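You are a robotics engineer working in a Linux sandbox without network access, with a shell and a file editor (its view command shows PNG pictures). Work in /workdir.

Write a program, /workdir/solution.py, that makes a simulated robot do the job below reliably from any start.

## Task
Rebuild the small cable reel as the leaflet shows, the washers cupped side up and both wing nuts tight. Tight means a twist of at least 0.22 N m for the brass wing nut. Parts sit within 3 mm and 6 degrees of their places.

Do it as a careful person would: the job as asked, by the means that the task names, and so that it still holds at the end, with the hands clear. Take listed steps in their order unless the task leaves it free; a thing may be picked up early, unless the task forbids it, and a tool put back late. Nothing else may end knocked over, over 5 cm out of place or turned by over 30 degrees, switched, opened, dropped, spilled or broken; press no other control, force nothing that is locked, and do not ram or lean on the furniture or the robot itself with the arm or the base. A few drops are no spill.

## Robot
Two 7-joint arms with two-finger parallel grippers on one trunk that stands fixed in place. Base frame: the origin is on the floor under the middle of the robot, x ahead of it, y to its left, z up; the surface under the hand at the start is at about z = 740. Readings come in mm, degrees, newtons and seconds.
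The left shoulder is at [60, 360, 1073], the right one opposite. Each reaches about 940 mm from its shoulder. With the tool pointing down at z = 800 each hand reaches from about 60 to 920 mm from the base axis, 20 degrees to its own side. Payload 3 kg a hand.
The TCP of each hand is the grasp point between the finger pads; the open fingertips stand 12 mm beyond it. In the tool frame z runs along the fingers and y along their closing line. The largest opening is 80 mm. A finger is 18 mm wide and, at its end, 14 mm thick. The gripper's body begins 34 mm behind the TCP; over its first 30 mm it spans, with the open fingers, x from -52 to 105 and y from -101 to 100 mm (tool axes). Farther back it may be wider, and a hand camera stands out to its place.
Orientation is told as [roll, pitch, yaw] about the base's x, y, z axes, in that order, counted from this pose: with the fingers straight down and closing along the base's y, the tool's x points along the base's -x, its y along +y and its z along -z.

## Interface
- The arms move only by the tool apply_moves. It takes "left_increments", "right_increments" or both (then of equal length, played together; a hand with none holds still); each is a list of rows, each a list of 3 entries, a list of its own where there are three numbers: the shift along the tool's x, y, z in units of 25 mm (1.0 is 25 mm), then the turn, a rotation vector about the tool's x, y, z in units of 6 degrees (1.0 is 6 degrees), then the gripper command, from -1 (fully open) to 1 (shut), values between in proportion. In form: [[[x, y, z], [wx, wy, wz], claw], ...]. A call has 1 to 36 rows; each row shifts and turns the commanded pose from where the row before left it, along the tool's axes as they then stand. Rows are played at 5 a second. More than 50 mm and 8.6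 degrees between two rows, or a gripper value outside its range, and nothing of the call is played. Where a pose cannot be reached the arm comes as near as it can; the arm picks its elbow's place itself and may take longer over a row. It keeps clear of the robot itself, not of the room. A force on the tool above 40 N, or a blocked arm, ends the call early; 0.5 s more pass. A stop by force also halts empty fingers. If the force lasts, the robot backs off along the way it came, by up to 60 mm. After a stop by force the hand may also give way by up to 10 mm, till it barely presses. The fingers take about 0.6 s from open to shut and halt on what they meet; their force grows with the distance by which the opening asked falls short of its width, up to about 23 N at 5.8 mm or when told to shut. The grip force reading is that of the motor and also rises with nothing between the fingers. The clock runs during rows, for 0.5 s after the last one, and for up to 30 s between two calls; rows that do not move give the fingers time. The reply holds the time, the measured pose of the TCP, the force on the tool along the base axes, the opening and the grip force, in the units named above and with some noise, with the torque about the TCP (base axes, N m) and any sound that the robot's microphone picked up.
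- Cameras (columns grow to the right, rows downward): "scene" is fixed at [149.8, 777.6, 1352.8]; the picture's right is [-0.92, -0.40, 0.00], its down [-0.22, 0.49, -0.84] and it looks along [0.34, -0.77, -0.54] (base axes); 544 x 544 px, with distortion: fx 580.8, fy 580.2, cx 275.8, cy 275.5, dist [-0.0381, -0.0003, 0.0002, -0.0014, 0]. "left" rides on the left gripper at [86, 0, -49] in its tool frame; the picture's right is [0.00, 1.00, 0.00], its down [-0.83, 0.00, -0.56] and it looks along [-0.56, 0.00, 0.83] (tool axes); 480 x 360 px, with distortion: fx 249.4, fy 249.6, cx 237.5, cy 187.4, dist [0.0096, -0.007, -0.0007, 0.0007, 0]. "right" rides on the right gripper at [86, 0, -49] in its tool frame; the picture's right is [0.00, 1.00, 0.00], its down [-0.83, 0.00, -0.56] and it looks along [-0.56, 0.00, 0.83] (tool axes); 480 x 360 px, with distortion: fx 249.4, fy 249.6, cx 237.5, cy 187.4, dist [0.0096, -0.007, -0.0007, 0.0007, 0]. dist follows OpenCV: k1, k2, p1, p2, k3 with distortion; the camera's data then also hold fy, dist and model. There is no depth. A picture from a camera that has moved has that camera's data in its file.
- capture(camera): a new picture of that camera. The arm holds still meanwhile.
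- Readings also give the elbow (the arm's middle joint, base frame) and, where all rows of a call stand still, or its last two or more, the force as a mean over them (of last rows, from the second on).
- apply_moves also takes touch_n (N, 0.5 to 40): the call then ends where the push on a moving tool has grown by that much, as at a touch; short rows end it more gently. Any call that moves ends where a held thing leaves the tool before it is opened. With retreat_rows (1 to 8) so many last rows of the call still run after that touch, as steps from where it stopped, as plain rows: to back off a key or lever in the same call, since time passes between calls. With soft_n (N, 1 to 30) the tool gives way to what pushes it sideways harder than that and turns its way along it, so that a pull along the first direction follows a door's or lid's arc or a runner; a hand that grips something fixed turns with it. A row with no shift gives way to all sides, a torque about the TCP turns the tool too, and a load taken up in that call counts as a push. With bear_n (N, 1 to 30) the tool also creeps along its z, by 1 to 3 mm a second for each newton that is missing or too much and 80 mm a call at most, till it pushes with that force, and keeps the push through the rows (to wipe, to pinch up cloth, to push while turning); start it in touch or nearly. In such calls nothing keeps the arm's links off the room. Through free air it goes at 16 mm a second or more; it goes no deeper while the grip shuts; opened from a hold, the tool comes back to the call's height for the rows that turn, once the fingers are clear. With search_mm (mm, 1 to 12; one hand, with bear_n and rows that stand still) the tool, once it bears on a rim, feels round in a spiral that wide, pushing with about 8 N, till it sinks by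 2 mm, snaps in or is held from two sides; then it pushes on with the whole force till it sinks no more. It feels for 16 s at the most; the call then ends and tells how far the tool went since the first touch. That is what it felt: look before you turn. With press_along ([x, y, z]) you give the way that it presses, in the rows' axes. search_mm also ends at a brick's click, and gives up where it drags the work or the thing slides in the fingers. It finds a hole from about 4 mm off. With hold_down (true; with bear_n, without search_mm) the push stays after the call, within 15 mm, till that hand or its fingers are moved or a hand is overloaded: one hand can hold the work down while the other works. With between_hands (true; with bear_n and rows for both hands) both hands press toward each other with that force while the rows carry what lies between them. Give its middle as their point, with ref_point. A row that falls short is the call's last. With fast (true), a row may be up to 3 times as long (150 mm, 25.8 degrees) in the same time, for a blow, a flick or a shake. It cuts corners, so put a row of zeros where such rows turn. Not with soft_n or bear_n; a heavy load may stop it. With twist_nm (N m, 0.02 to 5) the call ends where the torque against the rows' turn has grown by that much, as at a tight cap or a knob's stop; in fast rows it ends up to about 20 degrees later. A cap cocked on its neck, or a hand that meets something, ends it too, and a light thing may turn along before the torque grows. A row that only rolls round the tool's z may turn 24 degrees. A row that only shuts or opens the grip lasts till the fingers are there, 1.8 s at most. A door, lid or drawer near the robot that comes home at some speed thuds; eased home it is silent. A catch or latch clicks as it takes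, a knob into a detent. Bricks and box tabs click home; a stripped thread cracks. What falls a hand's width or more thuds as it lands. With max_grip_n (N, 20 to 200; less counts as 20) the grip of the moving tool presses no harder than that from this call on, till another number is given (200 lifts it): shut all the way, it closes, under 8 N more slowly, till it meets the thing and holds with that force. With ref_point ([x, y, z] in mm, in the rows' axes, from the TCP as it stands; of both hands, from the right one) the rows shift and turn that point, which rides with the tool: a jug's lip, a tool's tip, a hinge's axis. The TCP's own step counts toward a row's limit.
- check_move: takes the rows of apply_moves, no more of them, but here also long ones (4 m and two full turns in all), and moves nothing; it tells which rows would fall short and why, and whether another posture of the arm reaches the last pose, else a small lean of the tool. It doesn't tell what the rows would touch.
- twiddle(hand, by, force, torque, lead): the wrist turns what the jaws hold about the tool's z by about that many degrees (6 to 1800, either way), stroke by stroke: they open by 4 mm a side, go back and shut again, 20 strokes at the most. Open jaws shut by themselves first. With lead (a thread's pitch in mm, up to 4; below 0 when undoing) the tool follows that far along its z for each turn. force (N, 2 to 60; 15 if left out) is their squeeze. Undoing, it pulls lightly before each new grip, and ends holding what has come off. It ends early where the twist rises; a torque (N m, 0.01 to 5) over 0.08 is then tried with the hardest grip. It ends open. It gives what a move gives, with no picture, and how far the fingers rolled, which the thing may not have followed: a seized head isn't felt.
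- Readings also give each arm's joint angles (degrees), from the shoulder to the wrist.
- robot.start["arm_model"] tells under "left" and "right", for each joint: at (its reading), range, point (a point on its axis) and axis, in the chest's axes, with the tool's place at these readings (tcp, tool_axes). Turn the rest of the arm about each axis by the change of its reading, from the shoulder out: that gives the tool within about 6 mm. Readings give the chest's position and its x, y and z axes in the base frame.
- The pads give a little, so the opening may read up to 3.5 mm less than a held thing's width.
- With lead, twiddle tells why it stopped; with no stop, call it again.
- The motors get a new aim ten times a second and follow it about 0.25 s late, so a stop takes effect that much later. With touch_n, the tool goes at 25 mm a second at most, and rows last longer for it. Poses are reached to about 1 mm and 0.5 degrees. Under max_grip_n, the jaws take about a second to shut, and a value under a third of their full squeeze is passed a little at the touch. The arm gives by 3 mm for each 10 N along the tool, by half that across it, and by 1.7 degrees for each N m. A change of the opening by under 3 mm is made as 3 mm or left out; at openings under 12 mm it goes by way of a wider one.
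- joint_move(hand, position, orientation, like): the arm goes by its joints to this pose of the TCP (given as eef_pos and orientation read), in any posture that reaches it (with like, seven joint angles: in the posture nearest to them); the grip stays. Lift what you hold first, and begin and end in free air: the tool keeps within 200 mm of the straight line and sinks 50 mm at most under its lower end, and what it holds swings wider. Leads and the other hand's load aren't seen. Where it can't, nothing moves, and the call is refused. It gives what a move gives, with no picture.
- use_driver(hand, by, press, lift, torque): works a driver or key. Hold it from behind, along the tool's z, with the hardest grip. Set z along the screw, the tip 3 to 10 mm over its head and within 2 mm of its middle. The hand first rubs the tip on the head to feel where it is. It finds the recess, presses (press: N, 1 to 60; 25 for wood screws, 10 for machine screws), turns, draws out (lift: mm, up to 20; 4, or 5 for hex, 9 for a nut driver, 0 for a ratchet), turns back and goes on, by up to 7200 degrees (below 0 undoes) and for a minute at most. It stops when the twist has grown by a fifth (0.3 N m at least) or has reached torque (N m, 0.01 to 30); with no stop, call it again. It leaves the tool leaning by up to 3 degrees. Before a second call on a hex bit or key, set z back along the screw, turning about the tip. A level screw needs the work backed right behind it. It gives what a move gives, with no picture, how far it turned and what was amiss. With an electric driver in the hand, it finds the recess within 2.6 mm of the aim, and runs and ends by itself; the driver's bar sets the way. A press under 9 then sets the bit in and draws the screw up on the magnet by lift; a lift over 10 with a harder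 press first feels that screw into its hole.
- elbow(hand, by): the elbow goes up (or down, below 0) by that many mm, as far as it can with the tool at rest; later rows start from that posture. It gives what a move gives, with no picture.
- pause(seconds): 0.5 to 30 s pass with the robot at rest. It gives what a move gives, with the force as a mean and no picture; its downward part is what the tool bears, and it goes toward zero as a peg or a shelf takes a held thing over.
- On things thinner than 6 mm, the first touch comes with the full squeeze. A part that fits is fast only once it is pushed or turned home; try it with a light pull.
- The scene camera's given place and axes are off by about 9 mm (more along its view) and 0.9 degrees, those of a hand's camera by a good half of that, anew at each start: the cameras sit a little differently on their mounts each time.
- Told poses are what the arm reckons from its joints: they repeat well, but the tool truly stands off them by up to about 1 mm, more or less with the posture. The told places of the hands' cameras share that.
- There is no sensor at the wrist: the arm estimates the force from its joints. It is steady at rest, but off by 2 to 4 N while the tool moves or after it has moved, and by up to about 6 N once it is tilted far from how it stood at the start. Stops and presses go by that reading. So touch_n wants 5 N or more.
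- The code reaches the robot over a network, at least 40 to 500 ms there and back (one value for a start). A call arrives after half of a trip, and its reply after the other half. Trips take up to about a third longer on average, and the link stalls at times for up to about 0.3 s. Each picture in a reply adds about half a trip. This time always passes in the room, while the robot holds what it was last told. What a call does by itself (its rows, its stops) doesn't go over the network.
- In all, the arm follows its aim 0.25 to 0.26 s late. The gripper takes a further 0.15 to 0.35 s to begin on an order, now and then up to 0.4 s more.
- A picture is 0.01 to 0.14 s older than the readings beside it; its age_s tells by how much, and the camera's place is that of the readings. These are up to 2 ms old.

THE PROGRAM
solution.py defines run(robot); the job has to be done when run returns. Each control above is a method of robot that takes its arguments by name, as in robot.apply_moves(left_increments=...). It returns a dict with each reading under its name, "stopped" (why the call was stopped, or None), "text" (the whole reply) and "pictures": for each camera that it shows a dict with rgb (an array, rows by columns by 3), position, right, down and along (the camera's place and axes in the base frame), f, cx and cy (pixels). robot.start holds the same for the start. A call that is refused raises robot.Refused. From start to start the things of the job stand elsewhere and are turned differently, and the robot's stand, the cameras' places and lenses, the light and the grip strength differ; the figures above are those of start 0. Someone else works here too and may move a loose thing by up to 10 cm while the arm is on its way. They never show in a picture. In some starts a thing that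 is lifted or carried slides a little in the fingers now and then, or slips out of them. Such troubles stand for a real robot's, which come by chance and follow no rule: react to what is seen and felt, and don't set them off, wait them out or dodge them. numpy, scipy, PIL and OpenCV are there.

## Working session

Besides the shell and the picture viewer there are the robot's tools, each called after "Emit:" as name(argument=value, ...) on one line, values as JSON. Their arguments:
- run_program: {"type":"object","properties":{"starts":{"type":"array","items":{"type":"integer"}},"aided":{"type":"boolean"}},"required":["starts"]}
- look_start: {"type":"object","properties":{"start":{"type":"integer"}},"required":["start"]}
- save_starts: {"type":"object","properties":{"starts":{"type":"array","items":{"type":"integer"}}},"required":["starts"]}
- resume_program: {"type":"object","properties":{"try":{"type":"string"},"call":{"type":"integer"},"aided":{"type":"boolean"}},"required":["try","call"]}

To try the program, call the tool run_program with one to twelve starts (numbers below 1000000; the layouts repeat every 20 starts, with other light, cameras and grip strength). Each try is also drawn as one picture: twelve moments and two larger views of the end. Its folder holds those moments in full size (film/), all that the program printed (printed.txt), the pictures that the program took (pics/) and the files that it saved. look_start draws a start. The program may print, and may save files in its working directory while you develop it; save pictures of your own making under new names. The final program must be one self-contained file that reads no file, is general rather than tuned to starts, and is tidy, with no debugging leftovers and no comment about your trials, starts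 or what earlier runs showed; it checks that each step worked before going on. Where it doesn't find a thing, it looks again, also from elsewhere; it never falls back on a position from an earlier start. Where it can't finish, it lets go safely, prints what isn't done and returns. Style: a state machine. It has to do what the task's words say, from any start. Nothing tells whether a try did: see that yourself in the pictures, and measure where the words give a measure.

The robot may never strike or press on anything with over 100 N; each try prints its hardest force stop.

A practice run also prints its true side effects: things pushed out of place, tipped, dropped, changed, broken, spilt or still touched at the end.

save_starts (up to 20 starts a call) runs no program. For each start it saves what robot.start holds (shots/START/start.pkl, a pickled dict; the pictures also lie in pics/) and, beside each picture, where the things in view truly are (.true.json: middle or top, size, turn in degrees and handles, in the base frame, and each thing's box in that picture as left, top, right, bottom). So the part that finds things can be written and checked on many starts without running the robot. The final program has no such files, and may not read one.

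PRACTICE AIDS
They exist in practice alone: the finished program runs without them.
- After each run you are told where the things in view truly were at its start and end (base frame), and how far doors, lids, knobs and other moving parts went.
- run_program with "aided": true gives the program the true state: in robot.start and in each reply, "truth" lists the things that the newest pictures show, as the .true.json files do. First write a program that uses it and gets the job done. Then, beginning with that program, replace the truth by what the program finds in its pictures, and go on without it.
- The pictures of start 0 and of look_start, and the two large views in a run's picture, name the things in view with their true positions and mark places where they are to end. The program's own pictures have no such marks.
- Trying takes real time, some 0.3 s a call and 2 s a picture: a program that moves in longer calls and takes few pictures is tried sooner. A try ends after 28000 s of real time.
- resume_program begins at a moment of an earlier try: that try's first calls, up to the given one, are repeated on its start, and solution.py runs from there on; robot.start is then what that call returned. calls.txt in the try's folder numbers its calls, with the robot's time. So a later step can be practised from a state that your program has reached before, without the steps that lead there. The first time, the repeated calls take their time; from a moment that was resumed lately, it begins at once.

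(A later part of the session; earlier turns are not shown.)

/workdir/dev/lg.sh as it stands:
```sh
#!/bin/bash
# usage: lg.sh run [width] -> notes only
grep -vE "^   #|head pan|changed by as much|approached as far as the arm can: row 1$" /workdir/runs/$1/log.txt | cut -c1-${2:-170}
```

```bash
cd /workdir && awk '/#43[5-9] |#44[0-9] |#45[0-9] |#46[0-9] |#48[4-9] |#49[0-5] /' runs/044_start8/log.txt | grep -v capture | sed -E 's/ F\[.*T\[[-0-9.,]*\]//' | cut -c1-170; cat dev/el.py
```

```text
   #435 t704.6 apply r n3 p[490.7,47.3,867.5] o[0.0,0.3,142.9] g14.6/32.2 j[64,26,-21,118,14,39,-109] e[177,-186,1324] 
   #437 t706.0 apply r n3 p[490.5,47.3,867.5] o[-0.2,0.1,144.1] g14.3/31.7 j[64,26,-21,118,14,38,-110] e[177,-187,1324] 
   #438 t707.1 apply r n3 p[490.4,47.3,867.5] o[-0.3,0.2,145.1] g14.1/31.8 j[64,26,-20,118,14,38,-111] e[177,-188,1324] 
   #439 t708.3 apply r n3 p[490.4,47.3,867.5] o[-0.4,0.0,146.3] g13.9/32.2 j[63,26,-20,118,14,38,-112] e[178,-188,1325] 
   #440 t709.5 apply r n3 p[489.0,47.2,867.5] o[-0.2,0.0,146.5] g13.9/31.7 j[63,25,-20,118,14,38,-112] e[178,-189,1325] 
   #441 t710.7 apply r n1 p[488.6,47.1,867.2] o[-0.2,0.0,146.5] g52.9/0.0 j[63,25,-20,118,14,38,-112] e[178,-189,1325] 
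   #442 t712.1 apply r n4 p[488.4,47.2,912.6] o[-0.2,0.1,146.5] g52.9/0.1 j[64,20,-21,118,10,43,-110] e[167,-210,1343] 
   #443 t715.3 apply r n13 p[436.6,62.5,1045.8] o[0.1,30.0,-153.2] g52.9/0.0 j[67,-4,-19,136,-32,22,-132] e[106,-321,1394] 
   #445 t721.5 apply r n25 p[490.8,56.5,939.6] o[-0.2,4.3,48.6] g52.9/0.1 j[68,22,-26,112,11,54,-12] e[162,-202,1340] 
   #447 t724.8 apply r n13 p[480.1,55.7,940.3] o[0.2,4.1,138.3] g52.9/0.1 j[61,17,-16,117,1,46,-93] e[161,-223,1352] 
   #449 t729.0 apply r n17 p[417.6,-206.6,994.3] o[-0.1,19.5,22.5] g52.9/0.0 j[56,-12,-32,139,-6,70,6] e[98,-382,1397] 
   #451 t731.0 apply r n10 p[372.8,-302.8,990.6] o[0.3,4.9,9.5] g52.9/0.1 j[40,-37,-31,161,-20,59,17] e[-17,-479,1367] 
   #452 t732.2 apply r n3 p[372.5,-302.5,990.3] o[0.2,4.9,9.4] g52.9/0.0 j[40,-37,-31,161,-20,59,17] e[-17,-479,1367] 
   #453 t733.2 apply r n1 p[372.4,-302.6,990.2] o[0.2,4.9,9.4] g67.0/0.0 j[40,-37,-31,161,-20,59,17] e[-17,-479,1367] 
   #454 t734.4 apply r n3 p[372.4,-302.6,990.2] o[0.2,4.9,9.4] g67.0/0.1 j[40,-37,-31,161,-20,59,17] e[-17,-479,1367] 
   #455 t740.4 apply r n27 p[438.5,60.1,1044.2] o[0.2,30.1,-153.0] g79.9/0.0 j[79,-5,-32,137,-35,22,-130] e[111,-325,1394] 
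   #457 t746.5 apply r n25 p[421.0,-208.4,992.3] o[-0.2,19.4,22.7] g79.9/0.1 j[63,-12,-39,139,-7,70,7] e[104,-388,1395] 
   #459 t748.3 apply r n10 p[385.6,-286.0,991.3] o[-0.1,7.9,12.2] g79.9/0.1 j[48,-33,-36,157,-21,61,18] e[18,-481,1374] 
   #460 t749.5 apply r n3 p[385.4,-285.3,992.1] o[-0.1,7.9,12.2] g79.9/0.1 j[48,-33,-36,156,-21,62,18] e[18,-481,1374] 
   #461 t750.2 apply r n1 p[385.4,-285.3,992.1] o[-0.1,7.9,12.2] g79.9/0.0 j[48,-33,-36,156,-21,62,18] e[18,-481,1374] 
   #462 t751.4 apply r n3 p[385.4,-285.3,992.1] o[-0.1,7.9,12.2] g79.9/0.1 j[48,-33,-36,156,-21,62,18] e[18,-481,1374] 
   #463 t757.2 apply r n26 p[437.7,60.4,1046.2] o[0.4,30.4,-152.8] g79.9/0.1 j[84,-5,-36,136,-36,23,-129] e[113,-328,1394] 
   #465 t763.4 apply r n25 p[421.2,-208.6,993.2] o[-0.4,19.2,22.8] g79.9/0.1 j[67,-13,-43,139,-9,70,8] e[106,-396,1394] 
   #466 t764.3 elbow r n0 p[421.2,-208.5,993.2] o[-0.4,19.2,22.8] g79.9/0.0 j[67,-13,-43,139,-9,70,8] e[106,-396,1394] {'hand': 'right', 'by': 200}
   #468 t768.7 apply r n10 p[375.3,-288.9,977.6] o[-3.7,9.4,12.9] g79.9/0.2 j[48,-32,-34,158,-23,61,19] e[20,-472,1377] 
   #469 t769.9 apply r n3 p[375.1,-288.8,977.6] o[-3.7,9.4,12.9] g79.9/0.0 j[48,-32,-34,158,-23,61,19] e[20,-472,1377] 
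   #484 t803.3 apply r n10 p[390.0,-274.7,992.3] o[-0.2,9.4,13.9] g79.9/0.1 j[54,-32,-39,154,-21,63,18] e[35,-482,1375] 
   #485 t804.5 apply r n3 p[390.1,-275.6,991.4] o[-0.3,9.4,13.9] g79.9/0.1 j[54,-32,-39,154,-21,63,18] e[35,-482,1375] 
   #486 t805.2 apply r n1 p[390.1,-275.6,991.4] o[-0.3,9.4,13.9] g79.9/0.1 j[54,-32,-39,154,-21,63,18] e[35,-482,1375] 
   #487 t806.4 apply r n3 p[390.1,-275.6,991.4] o[-0.3,9.4,13.9] g79.9/0.0 j[54,-32,-39,154,-21,63,18] e[35,-482,1375] 
   #488 t812.2 apply r n26 p[437.3,59.2,1046.0] o[0.1,30.4,-153.1] g79.9/0.1 j[91,-6,-44,137,-38,23,-128] e[116,-333,1394] 
   #490 t818.4 apply r n25 p[420.2,-210.0,992.6] o[0.0,19.3,22.7] g79.9/0.1 j[69,-14,-45,139,-9,70,8] e[107,-399,1394] 
   #491 t819.9 elbow r n0 p[420.1,-209.8,992.7] o[0.1,19.3,22.7] g79.9/0.1 j[42,-10,-19,140,-3,70,3] e[92,-367,1398] {'hand': 'right', 'by': 200}
   #493 t823.0 apply r n10 p[374.8,-309.7,830.8] o[0.3,4.1,9.1] g79.9/0.0 j[31,-3,-23,168,-3,19,2] e[127,-358,1393] 
   #495 t826.5 apply r n14 p[369.4,-303.3,830.6] o[1.9,4.1,99.1] g79.9/0.1 j[32,-4,-25,169,-20,17,-72] e[124,-361,1393] 
import re,sys,numpy as np
for run in sys.argv[1:]:
    E={'l':[],'r':[]}; st=None
    for l in open(f'{run}/log.txt'):
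        if l.startswith('STATE'): st=l.split()[1]
        m=re.search(r'#(\d+) .* (?:apply|elbow|joint) (.) .* j\[(.*?)\] e\[(.*?)\]',l)
        if m: E[m[2]].append(([int(x) for x in m[4].split(',')],m[1],st))
    out=[]
    for s in 'lr':
        if E[s]:
            o=max(E[s],key=lambda e:abs(e[0][1])); i=min(E[s],key=lambda e:abs(e[0][1]))
            out.append(f"{s}: out {o[0]} {o[2]}#{o[1]} in {i[0]} {i[2]}#{i[1]}")
    print(run[5:],' | '.join(out).replace(', ',','))
```

```bash
cd /workdir && dev/lg.sh 044_start8 140 | awk '/STATE find_nut/{c++} c>=2' | grep -vE "twist|swing|stroke|washer placed|reel located" | head -40
```

```text
STATE find_nut after call 448
  board [ 469.17 -200.56  749.  ] 0.61 0.95
  nuts [array([ 367.86, -310.43,  756.38]), array([477.06,  31.85, 871.08])]
STATE take_nut after call 450
      >> the right forearm leant on something, up to 58 N
      >> stopped in row 5 (right hand): the arm was blocked; the commanded pose is now the measured one
TROUBLE take_nut the right hand did not get through: stopped in row 5 (right hand): the arm was blocked; the commanded pose is now the measu
STATE check_small_parts after call 451
      >> the right forearm leant on something, up to 10 N
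      >> the right forearm leant on something, up to 8 N
      >> the right forearm leant on something, up to 7 N
      >> the right forearm leant on something, up to 9 N
  on [0, 1] [0]
STATE find_nut after call 456
  board [ 469.3  -200.34  749.  ] 0.57 0.94
  nuts [array([ 368.22, -310.  ,  756.66]), array([471.64,  37.81, 869.06])]
STATE take_nut after call 458
      >> the right forearm leant on something, up to 57 N
      >> stopped in row 4 (right hand): the force on the tool passed its limit at 52 N (the readings are from after the stop); the commanded
TROUBLE take_nut the right hand did not get through: stopped in row 4 (right hand): the force on the tool passed its limit at 52 N (the read
STATE check_small_parts after call 459
      >> the right forearm leant on something, up to 18 N
      >> the right forearm leant on something, up to 17 N
      >> the right forearm leant on something, up to 17 N
      >> the right forearm leant on something, up to 18 N
  on [0, 1] [0]
STATE find_nut after call 464
  board [ 469.1  -200.18  749.  ] 0.58 0.99
  nuts [array([ 368.18, -310.22,  756.25]), array([471.35,  37.56, 869.55])]
STATE take_nut after call 467
      >> the right forearm leant on something, up to 274 N
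      >> hardest press of base, trunk or arm so far: 262 N
      >> stopped in row 4 (right hand): the arm was blocked; the commanded pose is now the measured one
TROUBLE take_nut the right hand did not get through: stopped in row 4 (right hand): the arm was blocked; the commanded pose is now the measu
STATE check_small_parts after call 468
      >> hardest press of base, trunk or arm so far: 262 N
      >> hardest press of base, trunk or arm so far: 262 N
      >> hardest press of base, trunk or arm so far: 262 N
      >> hardest press of base, trunk or arm so far: 262 N
  on [0, 1] [0]
```

```bash
cd /workdir && python3 dev/el.py runs/044_* runs/042_start0 runs/042_start13; grep -l "leant on" runs/0[234]*/log.txt | tr '\n' ' '; cat > /tmp/t9.py <<'EOF'
import re,glob,numpy as np,collections
W=collections.defaultdict(lambda:(0,))
for f in glob.glob('/workdir/runs/04[0-4]*/log.txt'):
    for l in open(f):
        if l.startswith('STATE'): st=l.split()[1]
        m=re.search(r'#(\d+) .* (?:apply|elbow|joint) (.) n\d+ p\[(.*?)\].* j\[(.*?)\] e\[(.*?)\]',l)
        if m:
            e=[int(x) for x in m[5].split(',')]; j=[int(x) for x in m[4].split(',')]
            if -j[1]>W[m[2],st][0] and '044_start8' not in f: W[m[2],st]=(-j[1],f.split('/')[-2],m[1],m[3],j[:4],e)
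for k in sorted(W):
    if W[k][0]>10: print(k,W[k])
EOF
python3 /tmp/t9.py
```

```text
044_start10 l: out [-26,428,1381] check_top#137 in [301,141,1098] check_top#134 | r: out [364,-410,1182] take_top#156 in [273,-150,1204] stand_nut#562
044_start14 l: out [82,369,1399] find_rack#19 in [273,134,1175] take_top#128 | r: out [-28,-394,1386] None#767 in [252,-172,1259] run_down#443
044_start16 l: out [-29,439,1377] set_top#144 in [242,108,1175] take_top#130 | r: out [64,-503,1367] find_washer#165 in [-60,-100,1230] set_washer#156
044_start3 l: out [81,372,1399] find_rack#19 in [265,126,1174] take_top#131 | r: out [303,-410,1285] take_nut#206 in [252,-166,1253] run_down#388
044_start8 l: out [74,398,1397] take_stave#84 in [309,196,1206] take_top#127 | r: out [35,-482,1375] take_nut#484 in [152,-138,1294] stand_nut#229
044_start9 l: out [195,400,1368] take_stave#131 in [304,190,1208] take_top#175 | r: out [36,-419,1393] take_top#166 in [-18,-95,1248] take_washer#196
042_start0 l: out [55,366,1400] take_stave#86 in [230,161,1268] take_top#130 | r: out [147,-414,1383] run_down#413 in [-78,-75,1154] set_nut#433
042_start13 l: out [154,362,1386] take_stave#84 in [247,142,1229] take_top#128 | r: out [-11,-484,1366] finish#690 in [128,-123,1287] run_down#584
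runs/031_start5/log.txt runs/033_start5/log.txt runs/036_start5/log.txt runs/044_start8/log.txt ('l', 'check_small_parts') (36, '041_start0', '317', '420.5,340.2,1029.7', [-31, -36, 33, 154], [-29, 254, 1369])
('l', 'check_staves') (83, '041_start8', '48', '359.2,307.7,1030.3', [62, -83, -48, 174], [-31, 659, 1167])
('l', 'check_top') (34, '042_start10', '204', '419.5,337.7,1032.5', [30, -34, -26, 154], [-22, 447, 1377])
('l', 'fetch_stave') (38, '042_start8', '335', '420.2,339.0,1030.5', [42, -38, -38, 154], [-13, 495, 1361])
('l', 'find_base') (15, '044_start9', '14', '375.0,109.9,935.1', [19, -15, 21, 159], [46, 334, 1398])
('l', 'find_rack') (34, '044_start9', '94', '370.5,318.7,1056.6', [-11, -34, 16, 150], [-43, 317, 1380])
('l', 'find_stave') (83, '041_start8', '47', '359.3,307.4,1030.4', [62, -83, -48, 174], [-31, 659, 1167])
('l', 'rack_stave') (24, '042_start16', '61', '374.4,161.8,980.6', [22, -24, 11, 158], [5, 366, 1395])
('l', 'set_stave') (21, '041_start8', '26', '431.9,256.1,977.6', [3, -21, 13, 155], [22, 344, 1397])
('l', 'set_top') (39, '042_start0', '144', '418.9,341.5,1028.7', [-37, -39, 39, 154], [-28, 227, 1358])
('l', 'take_stave') (21, '044_start9', '112', '371.2,327.4,891.7', [-10, -21, 21, 171], [26, 324, 1396])
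('r', 'None') (32, '042_start13', '694', '419.5,-329.7,1027.8', [26, -32, -21, 155], [-21, -432, 1381])
('r', 'check_small_parts') (57, '041_start0', '324', '419.7,-328.8,1029.4', [-58, -57, 57, 152], [-9, -120, 1283])
('r', 'check_staves') (31, '041_start3', '235', '419.3,-330.3,1030.1', [-8, -31, 13, 155], [-32, -329, 1385])
('r', 'check_top') (37, '041_start10', '150', '351.7,-300.3,1080.6', [19, -37, -8, 150], [-56, -410, 1374])
('r', 'fetch_stave') (30, '042_start8', '332', '420.5,-329.9,1030.4', [3, -30, 2, 155], [-30, -362, 1387])
('r', 'find_nut') (52, '041_start0', '249', '380.7,-266.4,992.0', [-55, -52, 67, 146], [-8, -131, 1295])
('r', 'find_top') (32, '044_start9', '5', '399.6,-320.9,967.5', [18, -32, -15, 168], [-27, -409, 1384])
('r', 'find_washer') (31, '044_start16', '165', '415.0,-352.4,993.4', [62, -31, -58, 145], [64, -503, 1367])
('r', 'finish') (37, '042_start13', '690', '419.7,-329.9,1028.0', [41, -37, -35, 154], [-11, -484, 1366])
('r', 'lay_nut') (52, '044_start9', '561', '333.5,-352.5,910.3', [-43, -52, 61, 174], [-54, -153, 1298])
('r', 'run_down') (21, '042_start0', '413', '430.2,7.6,1046.6', [104, -21, -59, 142], [147, -414, 1383])
('r', 'set_nut') (79, '042_start0', '433', '321.0,-339.6,909.6', [-50, -79, 75, 173], [-78, -75, 1154])
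('r', 'set_top') (13, '041_start16', '231', '419.1,-200.8,927.3', [36, -13, -15, 158], [78, -373, 1399])
('r', 'set_washer') (62, '044_start9', '200', '309.1,-263.9,911.5', [-28, -62, 67, 173], [-137, -170, 1252])
('r', 'take_nut') (52, '041_start0', '251', '380.7,-266.4,992.0', [-55, -52, 67, 146], [-8, -131, 1295])
('r', 'take_top') (21, '044_start9', '166', '410.2,-361.5,912.5', [25, -21, -32, 167], [36, -419, 1393])
('r', 'take_washer') (52, '041_start9', '152', '310.6,-264.6,768.1', [-58, -52, 112, 166], [-17, -93, 1245])
('r', 'tighten') (11, '044_start16', '850', '388.9,-111.9,941.1', [24, -11, 14, 153], [67, -335, 1399])
```

```bash
cd /workdir && for s in 3 8 9 10 14 16; do echo "== $s"; grep -E "nut on bolt|shove|^base " runs/044_start$s/log.txt | cut -c1-90 | awk '{$1=$1};1'; done; dev/lg.sh 044_start16 130 | grep -B4 -A8 TROUBLE | grep -vE "twist|swing|stroke|washer placed|reel located|^--|board|  on " | cut -c1-120
```

```text
== 3
base 245.0 [615.34 16.51 757.92] 3.0 0.98 [-1.75 5.43 4.04 -0.43 -0.27 -0.1 ]
nut on bolt [-0.22 0.59 -8.53] 0.14 4.72 3.28 0.036302228
nut on bolt [ -0.2 -0.87 -15.24] 0.62 106.75 -73.98 0.047339156
nut on bolt [ 0.09 -0.47 -7.76] 0.21 4.59 4.25 0.046740755
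nut on bolt [ 0.28 -0.94 -14.48] 0.23 147.34 -28.23 0.056333806
nut on bolt [ -0.25 -0.65 -15.29] 0.54 102.04 -73.55 0.043617558
nut on bolt [ -0.03 -0.54 -14.66] 0.27 147.01 -27.94 0.056371562
nut on bolt [ -0.16 -0.68 -15.14] 0.67 100.89 -73.97 0.045068253
nut on bolt [ 0.06 -0.87 -14.61] 0.43 143.37 -31.45 0.050765187
== 8
base 245.0 [460.97 69.9 757.27] -45.69 1.0 [-2.97 3.18 -0.88 0.35 -0.29 -0.48]
nut on bolt [ 0.09 -0.32 -7.76] 0.85 17.6 63.32 0.04872691
nut on bolt [ -0.19 -0.18 -15.04] 0.87 168.83 34.89 0.06495046
nut on bolt [-0.04 -0.18 -7.56] 0.95 16.45 62.43 0.047273673
nut on bolt [ 0.09 -0.32 -14.99] 0.26 123.0 -3.5 0.04687408
nut on bolt [ -0.13 -0.16 -15.02] 1.14 161.32 34.82 0.05109121
nut on bolt [ 0.13 -0.4 -14.99] 0.21 123.0 -3.48 0.048147816
nut on bolt [ 0.1 -0.42 -15.16] 0.95 155.42 30.51 0.059506718
nut on bolt [ 0.09 -0.27 -15.31] 0.44 109.27 -15.63 0.04538353
== 9
base 210.0 [429.21 14.03 757.7 ] -3.64 0.98 [-4.58 6.6 0.03 -0.4 -0.03 0.25]
nut on bolt [-0.13 -0.48 -8.12] 0.61 15.42 18.53 0.04655842
nut on bolt [ 0.3 -0.14 -14.98] 1.12 170.62 -2.19 0.05837418
nut on bolt [ 0.28 -0.36 -7.64] 0.87 15.77 22.79 0.05166074
nut on bolt [ 0.36 -0.35 -14.83] 0.9 97.95 -73.81 0.05090444
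nut on bolt [ 0.34 0. -15.01] 1.12 169.59 -2.12 0.05473767
nut on bolt [ 0.3 -0.36 -14.94] 0.83 97.16 -73.81 0.04896613
nut on bolt [ 0.37 -0.07 -14.91] 0.99 155.13 -13.16 0.052217524
nut on bolt [ 0.47 -0.52 -14.69] 0.88 90.51 -77.8 0.05205738
== 10
base 200.0 [744.3 24.6 755.45] -67.15 0.98 [ 5.11 -0.05 11.25 -0.46 0.35 0.35]
shove -8.07 [ 719.9 -345.71 762.5 ] -105.0 [ -8.7 -32.46 0. ] 4.93
nut on bolt [ 0.45 1.11 -8.52] 0.37 -0.32 67.24 0.04292445
nut on bolt [ -0.26 0.71 -15.76] 0.84 -7.74 62.91 0.0446353
nut on bolt [ 0.39 0.6 -8.03] 0.48 -0.93 69.75 0.041870974
nut on bolt [ 0.82 0.46 -15.18] 0.49 112.46 3.85 0.044095483
nut on bolt [ -0.04 0.65 -15.71] 0.63 171.3 62.7 0.04365673
nut on bolt [ 0.73 0.34 -15.13] 0.36 111.53 4.01 0.041748572
nut on bolt [ -0.06 0.57 -15.77] 0.55 135.99 29.71 0.052022688
nut on bolt [ 0.98 0.07 -14.65] 0.65 92.26 -14.05 0.04351714
== 14
base 205.0 [619.66 -6.98 756.59] 9.54 0.97 [-0.03 1.23 14.01 -0.49 0.6 0.23]
nut on bolt [-0.15 -0.18 -8.33] 0.19 1.53 -7.74 0.04214863
nut on bolt [ -0.63 -0.85 -15.89] 0.3 120.18 -67.77 0.045648083
nut on bolt [-0.31 -0.54 -7.96] 0.07 1.87 -6.16 0.053336706
nut on bolt [ 0.07 -0.39 -15.68] 0.72 139.1 -46.75 0.1536798
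nut on bolt [ -0.61 -0.68 -15.78] 0.3 118.74 -67.13 0.04767904
nut on bolt [ -0.45 -0.48 -15.52] 0.58 138.68 -46.13 0.046285726
nut on bolt [ -0.61 -0.88 -15.29] 0.47 96.74 -83.4 0.043187097
nut on bolt [ -0.26 -0.57 -15.22] 0.03 131.02 -49.11 0.044736613
== 16
base 255.0 [384.96 -83.3 756.64] -62.07 0.97 [ 4.58 -0.34 -6.55 0.02 0.08 -0.11]
nut on bolt [ 0.23 0.33 -7.72] 0.81 11.13 73.9 0.051250283
nut on bolt [ 0.39 0.52 -15.06] 0.84 161.26 44.44 0.055305615
nut on bolt [ 0.3 0.41 -7.94] 0.66 11.06 74.25 0.048615817
nut on bolt [ 0.71 -0.09 -14.33] 0.33 111.45 0.94 0.049399436
nut on bolt [ 0.45 0.72 -15.17] 0.85 154.93 44.49 0.054491043
nut on bolt [ 0.43 0.25 -14.92] 0.25 110.35 0.94 0.047785137
nut on bolt [ 0.53 0.41 -14.83] 0.62 143.98 38.21 0.05724932
nut on bolt [ 0.66 0.08 -14.7 ] 0.49 101.96 -3.86 0.046665974
  nut seen [ 0.4   0.26 -0.5 ] 0.03707347
  down [0.32 0.73 1.62]
  gap 38.0
      >> stopped in row 5 (right hand): the held thing left the tool; the commanded pose is now the measured one
TROUBLE take_nut the right hand did not get through: stopped in row 5 (right hand): the held thing left the tool; the co
STATE check_small_parts after call 244
STATE find_nut after call 249
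  nuts [array([ 346.37, -444.51,  756.5 ]), array([ 506.76, -334.15,  791.18])]
  nut found [ 346.49 -443.64  756.62] 87.88 157.16 -0.33 0.025242718
  nut grip 96.09 [ 363.26 -442.79  769.01] 0.0 10.04 4.0 lay_nut
  nut seen [ 0.36  0.51 -0.6 ] 0.027194286
  down [-0.39 -0.06 10.39]
TROUBLE take_nut the fingers met something over the wing nut
STATE check_small_parts after call 485
STATE find_nut after call 490
  nuts [array([ 346.24, -444.3 ,  756.49])]
STATE take_nut after call 492
STATE set_nut after call 538
  held nut [-0.91 -0.47 19.14] [ 0.    0.01 -1.  ] [-0.    1.    0.01] 0.056697525
      >> heard: thud
      >> stopped in row 8 (right hand): the held thing left the tool; the commanded pose is now the measured one
TROUBLE set_nut the right hand did not get through: stopped in row 8 (right hand): the held thing left the tool; the com
STATE check_small_parts after call 540
   NEW 545 brass wing nut [ 548. -212.  750.] -157.0 180
STATE find_nut after call 545
  nuts [array([ 545.29, -215.41,  747.97])]
  held nut [-1.77 -0.24 -5.47] [ 0.02 -0.    1.  ] [-0.01 -1.   -0.  ] 0.051578037
  put 70.11 [ 479.94 -342.32  793.26] [-5.93 29.46 78.44] 360.08 -3.86
  check every row is in reach
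      >> stopped in row 9 (right hand): the held thing left the tool; the commanded pose is now the measured one
TROUBLE lay_nut the right hand did not get through: stopped in row 9 (right hand): the held thing left the tool; the com
STATE check_small_parts after call 562
   NEW 567 brass wing nut [ 425. -338.  759.] 2.0 0
STATE find_nut after call 567
  nuts [array([ 424.39, -338.88,  756.81])]
```

```bash
cd /workdir && grep -E -A1 "#48[3-6] " runs/044_start16/log.txt | sed -E 's/ j\[.*e\[[-0-9,]*\]//' | cut -c1-190; cat > dev/tw.py <<'EOF'
import re,sys
for run in sys.argv[1:]:
    print('==',run); seq=[]
    for l in open(f'/workdir/runs/{run}/log.txt'):
        p=l.split()
        if not p: continue
        if p[0]=='twist': seq.append(('' if p[1]=='8' else "'" if p[1]=='4' else 'b' if p[1]=='-1.5' else 'p')+str(round(float(p[2])*100)))
        elif p[0]=='swing' and seq and abs(float(p[-2]))>0.7: seq[-1]+=f'({float(p[-2]):.0f})'
        elif p[0]=='stroke' and seq: seq.append('|'); last=(p[2],p[-1])
        elif l.startswith('  nut on bolt'):
            if seq: print('  ',' '.join(seq[-24:]),last)
            seq=[]
EOF
python3 dev/tw.py 044_start10 044_start14 044_start8 044_start3
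```

```text
   #483 capture right
  nut seen [ 0.36  0.51 -0.6 ] 0.027194286
   #484 t828.7 apply r n3 p[363.9,-442.1,789.4] o[0.3,0.0,28.9] F[0.4,0.6,3.2] T[-0.32,0.09,0.12] g19.4/0.0 
   #485 t830.7 apply r n11 p[363.4,-442.4,779.4] o[-0.2,0.1,28.9] F[-2.8,-1.1,0.1] T[-0.01,-0.25,-0.15] g19.4/0.1 {'touch_n': 5.0}
      >> stopped in row 7 (right hand): the force on the tool changed by as much as was asked; the commanded pose now lies on the row's line, as far along as the tool got
--
   #486 t832.0 apply r n3 p[363.4,-442.4,779.3] o[-0.2,0.1,28.9] F[-2.8,-1.0,0.1] T[0.0,-0.25,-0.16] g19.4/0.1 
   #487 t833.2 apply r n1 p[363.4,-442.4,779.3] o[-0.2,0.1,29.4] F[-3.6,-1.4,0.4] T[-0.03,-0.4,-0.02] g33.4/0.0 
== 044_start10
   | p10 p12 12 10 20 '16 '21 '16 '4 -1 1 9 18 '32 '29 '26 '36 '48 '58 b20 b28 b15 | ('-0.26', '43.3')
   15 '25 '25 '28 '24 '22 '30 '37 '37 '28 '27 '16 '15 '25 '24 '6 11 32 '35 '41 '46 b18 b6 | ('-0.14', '43.1')
   p5 p3 12 24 '30 '31 '11 3 14 '18 '21 '34 '43 '37 '50 b7 | ('-0.31', '42.7')
   p11 p12 24 '21 '20 '8 8 38 '28 '31 '29 '46 '47 b11 | ('0.27', '43.2')
== 044_start14
   21 '-2 4 9 20 b10 | p3 p1 9 18 '-4 32 '12 36 '12 12 7 1 12 41 '42 b0 | ('-0.45', '43.0')
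   '13 -6 -7 11 -1 | p-14 p-10 11 28 '30 '15 '16 '9 19 '2 -15 34 '44 '36 '46 b22 b5 | ('-0.06', '43.2')
   p12 p15 '1 28 '27 '-12 15 '12 35 '44 '39 '63 b29 b2 | ('-0.38', '43.2')
   p-5 p-6 -8 -2 1 46 '26 '23(-3) '57(-1) b38 b21 b28 | ('-0.12', '43.1')
== 044_start8
   12 28 '27 b4 | p-3 p-1(-1) 23 '13 17 '12 16 '21 '16 '22 '28 '28 '38 '51 '59 b37 b18 b5 | ('0.15', '31.7')
   13 | p-7 p-9 5 7 7 6 4 -5 -5 -12 -4 17 '22 '35 '37 '31 '49 '52 b27 b19 b10 | ('0.32', '31.8')
   p9 p4 14 '12 3 15 '46 '37 '52 b33 b26 b10 | ('0.38', '32.6')
   p-8 p-5 13 9 3 28 '33 '40 '37(-2) '51 '60 b39 b23 b1 | ('0.41', '32.6')
== 044_start3
   p4 22 '13 13 7 17 '19 '-1 -1 -3 15 '21 '21 '33 '38 '34 '33 '36 '38 '56 '47 b24 b9 | ('-0.66', '39.6')
   12 20 b-1 | p11 p12 29 '21 '35 '35 '30 '32 '22 '32 '27 '32 '17 '-4 28 '54 '44 b22 b12 | ('0.13', '39.2')
   p10 p10 14 '26 '27 '9 24 '45 '59 b21 b10 | ('0.11', '38.6')
   p13 p15 '12 24 '16 '12 24 '35 '48 '59 b31 b13 | ('0.74', '38.9')
```

```bash
cd /workdir && ls src dev && wc -l src/* && cat src/a_motion.py
```

```text
dev:
at.py
b1.py
b2.py
b3.py
base.py
build.sh
c1.py
c2.py
c3.py
c4.py
crop.py
drop.py
e1.py
e2.py
e3.py
e4.py
ed.py
el.py
fk.py
fw.py
g1.py
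hooks.py
jt.py
k.py
lg.sh
ls.py
ls1.py
main.py
mont.py
n1.py
off.py
p1.py
r1.py
r2.py
s1.py
s2.py
s3.py
st.py
t1.py
t2.py
t3.py
t4.py
t5.py
tl.sh
tp.py
tv.py
tw.py
vis.py
vm.py
w1.py
x.py

src:
a_motion.py
b_vision.py
c_parts.py
c_parts2.py
d_job.py
e_staves.py
f_top.py
g_washers.py
h_nuts.py
i_run.py
   353 src/a_motion.py
   294 src/b_vision.py
   417 src/c_parts.py
   101 src/c_parts2.py
   199 src/d_job.py
   219 src/e_staves.py
   155 src/f_top.py
   222 src/g_washers.py
   252 src/h_nuts.py
    49 src/i_run.py
  2261 total
"""Rebuilds the small cable reel: six staves, top flange, two washers, two wing nuts."""
import itertools
import math
from contextlib import suppress
from functools import partial

import cv2
import numpy as np
from scipy.ndimage import map_coordinates
from scipy.spatial.transform import Rotation

UP = np.array([0.0, 0.0, 1.0])
TOOL_DOWN = np.diag([-1.0, 1.0, -1.0])
CAMERA_PLACE = np.array([86.0, 0.0, -49.0])
CAMERA_AXIS = np.array([-0.562, 0.0, 0.827])
CAMERA_SLANT = 34.2
SHOULDER = {"left": np.array([60.0, 360.0, 1073.0]), "right": np.array([60.0, -360.0, 1073.0])}
FINGERTIP, FINGER_WIDTH = 12.0, 18.0
WRIST_BEHIND, WRIST_ASIDE, WRIST_RADIUS = 207.0, 88.0, 80.0
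LEAST_STRETCH, EASY_STRETCH = 235.0, 690.0


class Trouble(Exception):
    """A step did not work out."""


def vec(*values):
    return np.array(values, float)


def norm(v):
    return float(np.linalg.norm(v))


def wrap(angle, period=360.0):
    return (angle + period / 2) % period - period / 2


def heading(v):
    return math.degrees(math.atan2(v[1], v[0]))


def toward(angle):
    return vec(math.cos(math.radians(angle)), math.sin(math.radians(angle)), 0.0)


def turn(roll=0.0, pitch=0.0, yaw=0.0):
    return Rotation.from_euler("xyz", [roll, pitch, yaw], degrees=True).as_matrix()


def spin(rotvec):
    return Rotation.from_rotvec(rotvec, degrees=True).as_matrix()


def rotvec_of(matrix):
    return Rotation.from_matrix(matrix).as_rotvec(degrees=True)


def tool_axes(angles):
    return turn(*angles) @ TOOL_DOWN


def angles_of(axes, near_yaw):
    angles = Rotation.from_matrix(axes @ TOOL_DOWN).as_euler("xyz", degrees=True)
    angles[2] = near_yaw + wrap(angles[2] - near_yaw)
    return angles


def at_height(p, z):
    return vec(p[0], p[1], z)


def off_segment(p, a, b):
    """How far p is from the line between a and b."""
    part = np.clip((p - a) @ (b - a) / ((b - a) @ (b - a)), 0.0, 1.0)
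    return norm(p - a - part * (b - a))


class Link:
    """The robot and its newest readings."""

    def __init__(self, robot):
        self.robot = robot
        self.reading = dict(robot.start)
        self.stopped = None

    def call(self, name, **arguments):
        try:
            reply = getattr(self.robot, name)(**arguments)
        except self.robot.Refused as refusal:
            reply = {"stopped": f"refused: {refusal}", "text": ""}
        self.reading.update(reply)
        self.stopped = reply["stopped"]
        return reply

    def move(self, rows, **options):
        """Plays the rows of one hand or both; True if all of them ran and the last was reached."""
        for first in range(0, max(map(len, rows.values())), 36):
            reply = self.call("apply_moves", **{f"{hand.side}_increments": own[first:first + 36] for hand, own in rows.items()}, **options)
            if self.stopped:
                break
        if not self.stopped and "out of reach" in reply["text"] and any(hand.is_short for hand in rows):
            self.stopped = "out of reach"
        for hand in rows if self.stopped else ():
            hand.sync()
        return not self.stopped


class Hand:
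    """One arm. Keeps the commanded pose; its yaw counts on past a full turn, as the wrist does."""

    def __init__(self, link, side):
        self.link, self.side = link, side
        self.camera_fix, self.colour_cast = np.zeros(6), np.zeros(3, np.float32)
        self.claw = -1.0
        self.sync()
        self.mount = self.tool.inverse() @ camera_pose(link.reading["pictures"][side])

    def read(self, name):
        return np.array(self.link.reading[f"{self.side}_{name}"], float)

    @property
    def gap(self):
        return float(self.read("finger_gap"))

    @property
    def true_pos(self):
        return self.read("eef_pos")

    @property
    def true_axes(self):
        return tool_axes(self.read("orientation"))

    @property
    def tool(self):
        return Pose(self.true_pos, self.true_axes)

    @property
    def aim(self):
        return Pose(self.pos, self.axes)

    @property
    def axes(self):
        return tool_axes(self.angles)

    def bearing(self, p):
        return heading(np.asarray(p) - SHOULDER[self.side])

    def wrist_yaw(self):
        sign = 1 if self.side == "left" else -1
        return self.bearing(self.true_pos) + sign * self.read("joint angles")[6]

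    def easy_yaw(self, p):
        """The yaw at which the wrist is in the middle of its range, with the tool at p."""
        return self.bearing(p) + (-45.0 if self.side == "left" else 45.0)

    def steep_yaw(self, p):
        """A yaw at which the camera can look straight down on p: for a far place it has to be on the far side of the hand."""
        if norm((p - SHOULDER[self.side])[:2]) < 500.0:
            return self.bearing(p)
        return self.bearing(p) + (-160.0 if self.side == "left" else 160.0)

    def stretch(self, pose):
        """How far the wrist is from the shoulder with the tool in this pose."""
        along = pose.axes[:, 2]
        arm = pose.pos - WRIST_BEHIND * along - SHOULDER[self.side]
        aside = arm - (arm @ along) * along
        return norm(arm - WRIST_ASIDE * aside / max(norm(aside), 1e-6))

    def angles_for(self, pose):
        return angles_of(pose.axes, self.easy_yaw(pose.pos))

    def strain(self, *poses):
        """How awkward the worst of these tool poses is; above 100 it is hardly in reach."""
        costs = []
        for pose in poses:
            twist = abs(self.angles_for(pose)[2] - self.easy_yaw(pose.pos))
            outward = math.degrees(math.asin(pose.axes[:, 2] @ toward(self.bearing(pose.pos))))
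            wrist_bend = max(0.0, 0.14 * (norm((pose.pos - SHOULDER[self.side])[:2]) - 330.0))
            stretch = max(0.0, self.stretch(pose) - 665.0)
            costs.append(2.0 * stretch + 15.0 * max(0.0, stretch - 40.0) + 0.02 * twist + 10.0 * max(0.0, twist - 143.0) + max(0.0, outward - wrist_bend))
        return max(costs)

    @property
    def is_short(self):
        return norm(self.true_pos - self.pos) > 3.0 or norm(rotvec_of(self.true_axes.T @ self.axes)) > 2.0

    def sync(self):
        self.pos, self.angles = self.true_pos, angles_of(self.true_axes, self.wrist_yaw())

    def row_to(self, pos, angles):
        """The row that leads to this pose, which becomes the commanded one."""
        axes = self.axes
        row = [list(axes.T @ (pos - self.pos) / 25.0), list(rotvec_of(axes.T @ tool_axes(angles)) / 6.0), self.claw]
        self.pos, self.angles = np.array(pos, float), np.array(angles, float)
        return row

    def rows_to(self, pos=None, angles=None, step=40.0, count=None):
        p0, a0 = self.pos, self.angles
        shift = np.zeros(3) if pos is None else np.asarray(pos, float) - p0
        swing = np.zeros(3) if angles is None else np.asarray(angles, float) - a0
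        if count is None:
            count = max(1, math.ceil(norm(shift) / step), math.ceil((abs(swing[0]) + norm(swing[1:])) / 8.3))
        return [self.row_to(p0 + shift * k / count, a0 + swing * k / count) for k in range(1, count + 1)]

    def still(self, count=1):
        return [[[0.0, 0.0, 0.0], [0.0, 0.0, 0.0], self.claw] for _ in range(count)]

    def play(self, rows, **options):
        return self.link.move({self: rows}, **options)

    def rows_through(self, poses, step=40.0):
        return [row for pose in poses for row in self.rows_to(pose.pos, self.angles_for(pose), step)]

    def go(self, *poses, step=40.0):
        """Goes through free air by way of these poses."""
        if not self.play(self.rows_through(poses, step) + self.still(2)):
            raise Trouble(f"the {self.side} hand did not get through: {self.link.stopped}")

    def reaches(self, *poses):
        """Whether the arm would get through these poses; nothing moves."""
        before = self.pos, self.angles
        rows = [row for pose in poses for row in self.rows_to(pose.pos, self.angles_for(pose), count=36 // len(poses))]
        self.pos, self.angles = before
        reply = self.link.call("check_move", **{f"{self.side}_increments": rows})
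        dbg("  check", reply["text"][:200])
        return not any("fall short" in key for key in reply)

    def led(self, pose):
        """The pose to ask for so as to get to this one, if the arm goes on lagging as it does now."""
        return Pose(pose.pos + self.pos - self.true_pos, self.axes @ self.true_axes.T @ pose.axes)

    def steer(self, pose, step=10.0):
        self.go(self.led(pose), step=step)

    def feel(self, pose, step=4.0, force=8.0):
        """Goes slowly to the pose; False if it meets something on the way."""
        return self.play(self.rows_through([self.led(pose)], step), touch_n=force)

    def travel(self, pose, height):
        """Goes up to the height, across, and down to the pose."""
        way = [self.aim.at(height)] if self.pos[2] < height - 5 else []
        way += [self.drawn_in(pose.at(height))] if pose.pos[2] < height - 5 else []
        self.go(*way, pose)
        self.raise_elbow()

    def is_close(self, p):
        """Whether the arm has to fold up tight for this place."""
        return norm((p - SHOULDER[self.side])[:2]) < 370.0

    def raise_elbow(self):
        """An elbow that has swung far to one side may meet the robot's trunk or a wall."""
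        elbow = self.read("elbow") - SHOULDER[self.side]
        leftward = np.cross(toward(self.bearing(self.tool.backed(WRIST_BEHIND).pos)), elbow)[2]
        inward = leftward if self.side == "right" else -leftward
        if inward < -50.0 or (inward > 110.0 and not self.is_close(self.pos)):
            self.link.call("elbow", hand=self.side, by=200)

    def unwind(self, lowest):
        """Folding up winds the first and third joints against each other, after which the elbow swings wide; turns them back."""
        if abs(self.read("joint angles")[2]) > 55.0:
            self.go(self.aim.at(max(self.pos[2], lowest)))
            bearing, yaw = self.bearing(self.pos), self.angles[2]
            station = at_height(SHOULDER[self.side] + 550.0 * toward(bearing), lowest + 90.0)
            like = [bearing, 7.0, 0.0, 122.0, 0.0, 51.0, yaw - bearing if self.side == "left" else bearing - yaw]
            self.link.call("joint_move", hand=self.side, position=list(station), orientation=[0.0, 0.0, wrap(yaw)], like=like)
            self.sync()

    def drawn_in(self, pose):
        """The pose, shifted toward the shoulder if it is too far away."""
        while self.stretch(pose) > EASY_STRETCH:
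            pose = pose.shifted(-5.0 * toward(self.bearing(pose.pos)))
        return pose

    def set_gap(self, gap):
        self.claw = float(np.clip(1.0 - gap / 40.0, -1.0, 1.0))

    def open_to(self, gap):
        self.set_gap(gap)
        self.play(self.still())

    def look(self):
        picture = self.link.call("capture", camera=self.side)["pictures"][self.side]
        return View(picture, self)

    def viewpoint(self, target, distance, yaw, slant):
        """The pose from which the camera sees the target from that far, slanting that much from straight down.

        If that is too far from the shoulder or too near, the view leans toward it or away.
        """
        poses = []
        for lean in sorted(range(-16, 31, 2), key=abs):
            axes = spin(lean * np.cross(toward(self.bearing(target)), UP)) @ tool_axes((0.0, CAMERA_SLANT - slant, yaw))
            poses.append(Pose(target - axes @ (distance * CAMERA_AXIS + CAMERA_PLACE), axes))
        return self.drawn_in(min(poses, key=lambda pose: max(0.0, LEAST_STRETCH - self.stretch(pose), self.stretch(pose) - EASY_STRETCH)))

    def look_at(self, target, distance, yaw, slant, height=None):
        pose = self.viewpoint(target, distance, yaw, slant)
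        self.travel(pose, pose.pos[2] if height is None else height)
        return self.look()


class Pair:
    """Both open hands at opposite sides of a flange's rim; they move as if the flange were between them."""

    def __init__(self, hands, grips, flange, spread, half_turn):
        self.hands, self.grips, self.half_turn = hands, grips, half_turn
        self.link = hands[0].link
        self.aim, self.spread = flange, spread

    def tools(self, flange, spread):
        apart = spread * toward(heading(self.grips[0].pos - self.grips[1].pos))
        return [flange @ self.grips[0].shifted(apart), flange @ self.grips[1].shifted(-apart)]

    def middle(self, places):
        """Where the flange is with the tools at these places."""
        tools = [tool.pos for tool in self.tools(self.aim, self.spread)]
        swing = wrap(heading(places[0] - places[1]) - heading(tools[0] - tools[1]))
        return self.aim.shifted(np.mean(places, 0) - np.mean(tools, 0)).turned(swing)

    @property
    def flange(self):
        return self.middle([hand.true_pos for hand in self.hands])

    @property
    def squeeze(self):
        """By how much each hand is kept from coming nearer to the other."""
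        left, right = self.hands
        return (norm(left.true_pos - right.true_pos) - norm(left.pos - right.pos)) / 2

    def led(self, flange):
        """The pose to ask for so as to get the flange there, if the arms go on lagging as they do now."""
        return flange.shifted(self.aim.pos - self.flange.pos).turned(wrap(self.aim.yaw - self.flange.yaw))

    def carry(self, *flanges, spread=None, step=15.0, **options):
        """True if the hands got there."""
        rows = {hand: [] for hand in self.hands}
        for flange in flanges:
            shift, swing = flange.pos - self.aim.pos, wrap(flange.yaw - self.aim.yaw)
            widen = 0.0 if spread is None else spread - self.spread
            count = max(1, math.ceil(max(norm(shift), abs(widen), 3.0 * abs(swing)) / step))
            for part in np.arange(1, count + 1) / count:
                between = Pose(self.aim.pos + part * shift, yaw=self.aim.yaw + part * swing)
                for hand, tool in zip(self.hands, self.tools(between, self.spread + part * widen)):
                    rows[hand].append(hand.row_to(tool.pos, angles_of(tool.axes, hand.angles[2])))
            self.aim, self.spread = flange, self.spread + widen
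        if not self.link.move({hand: own + hand.still(2) for hand, own in rows.items()}, **options):
            self.aim = self.flange
        return not self.link.stopped

    def go(self, *flanges, **options):
        if not self.carry(*flanges, **options):
            raise Trouble(f"the hands did not get through: {self.link.stopped}")
```

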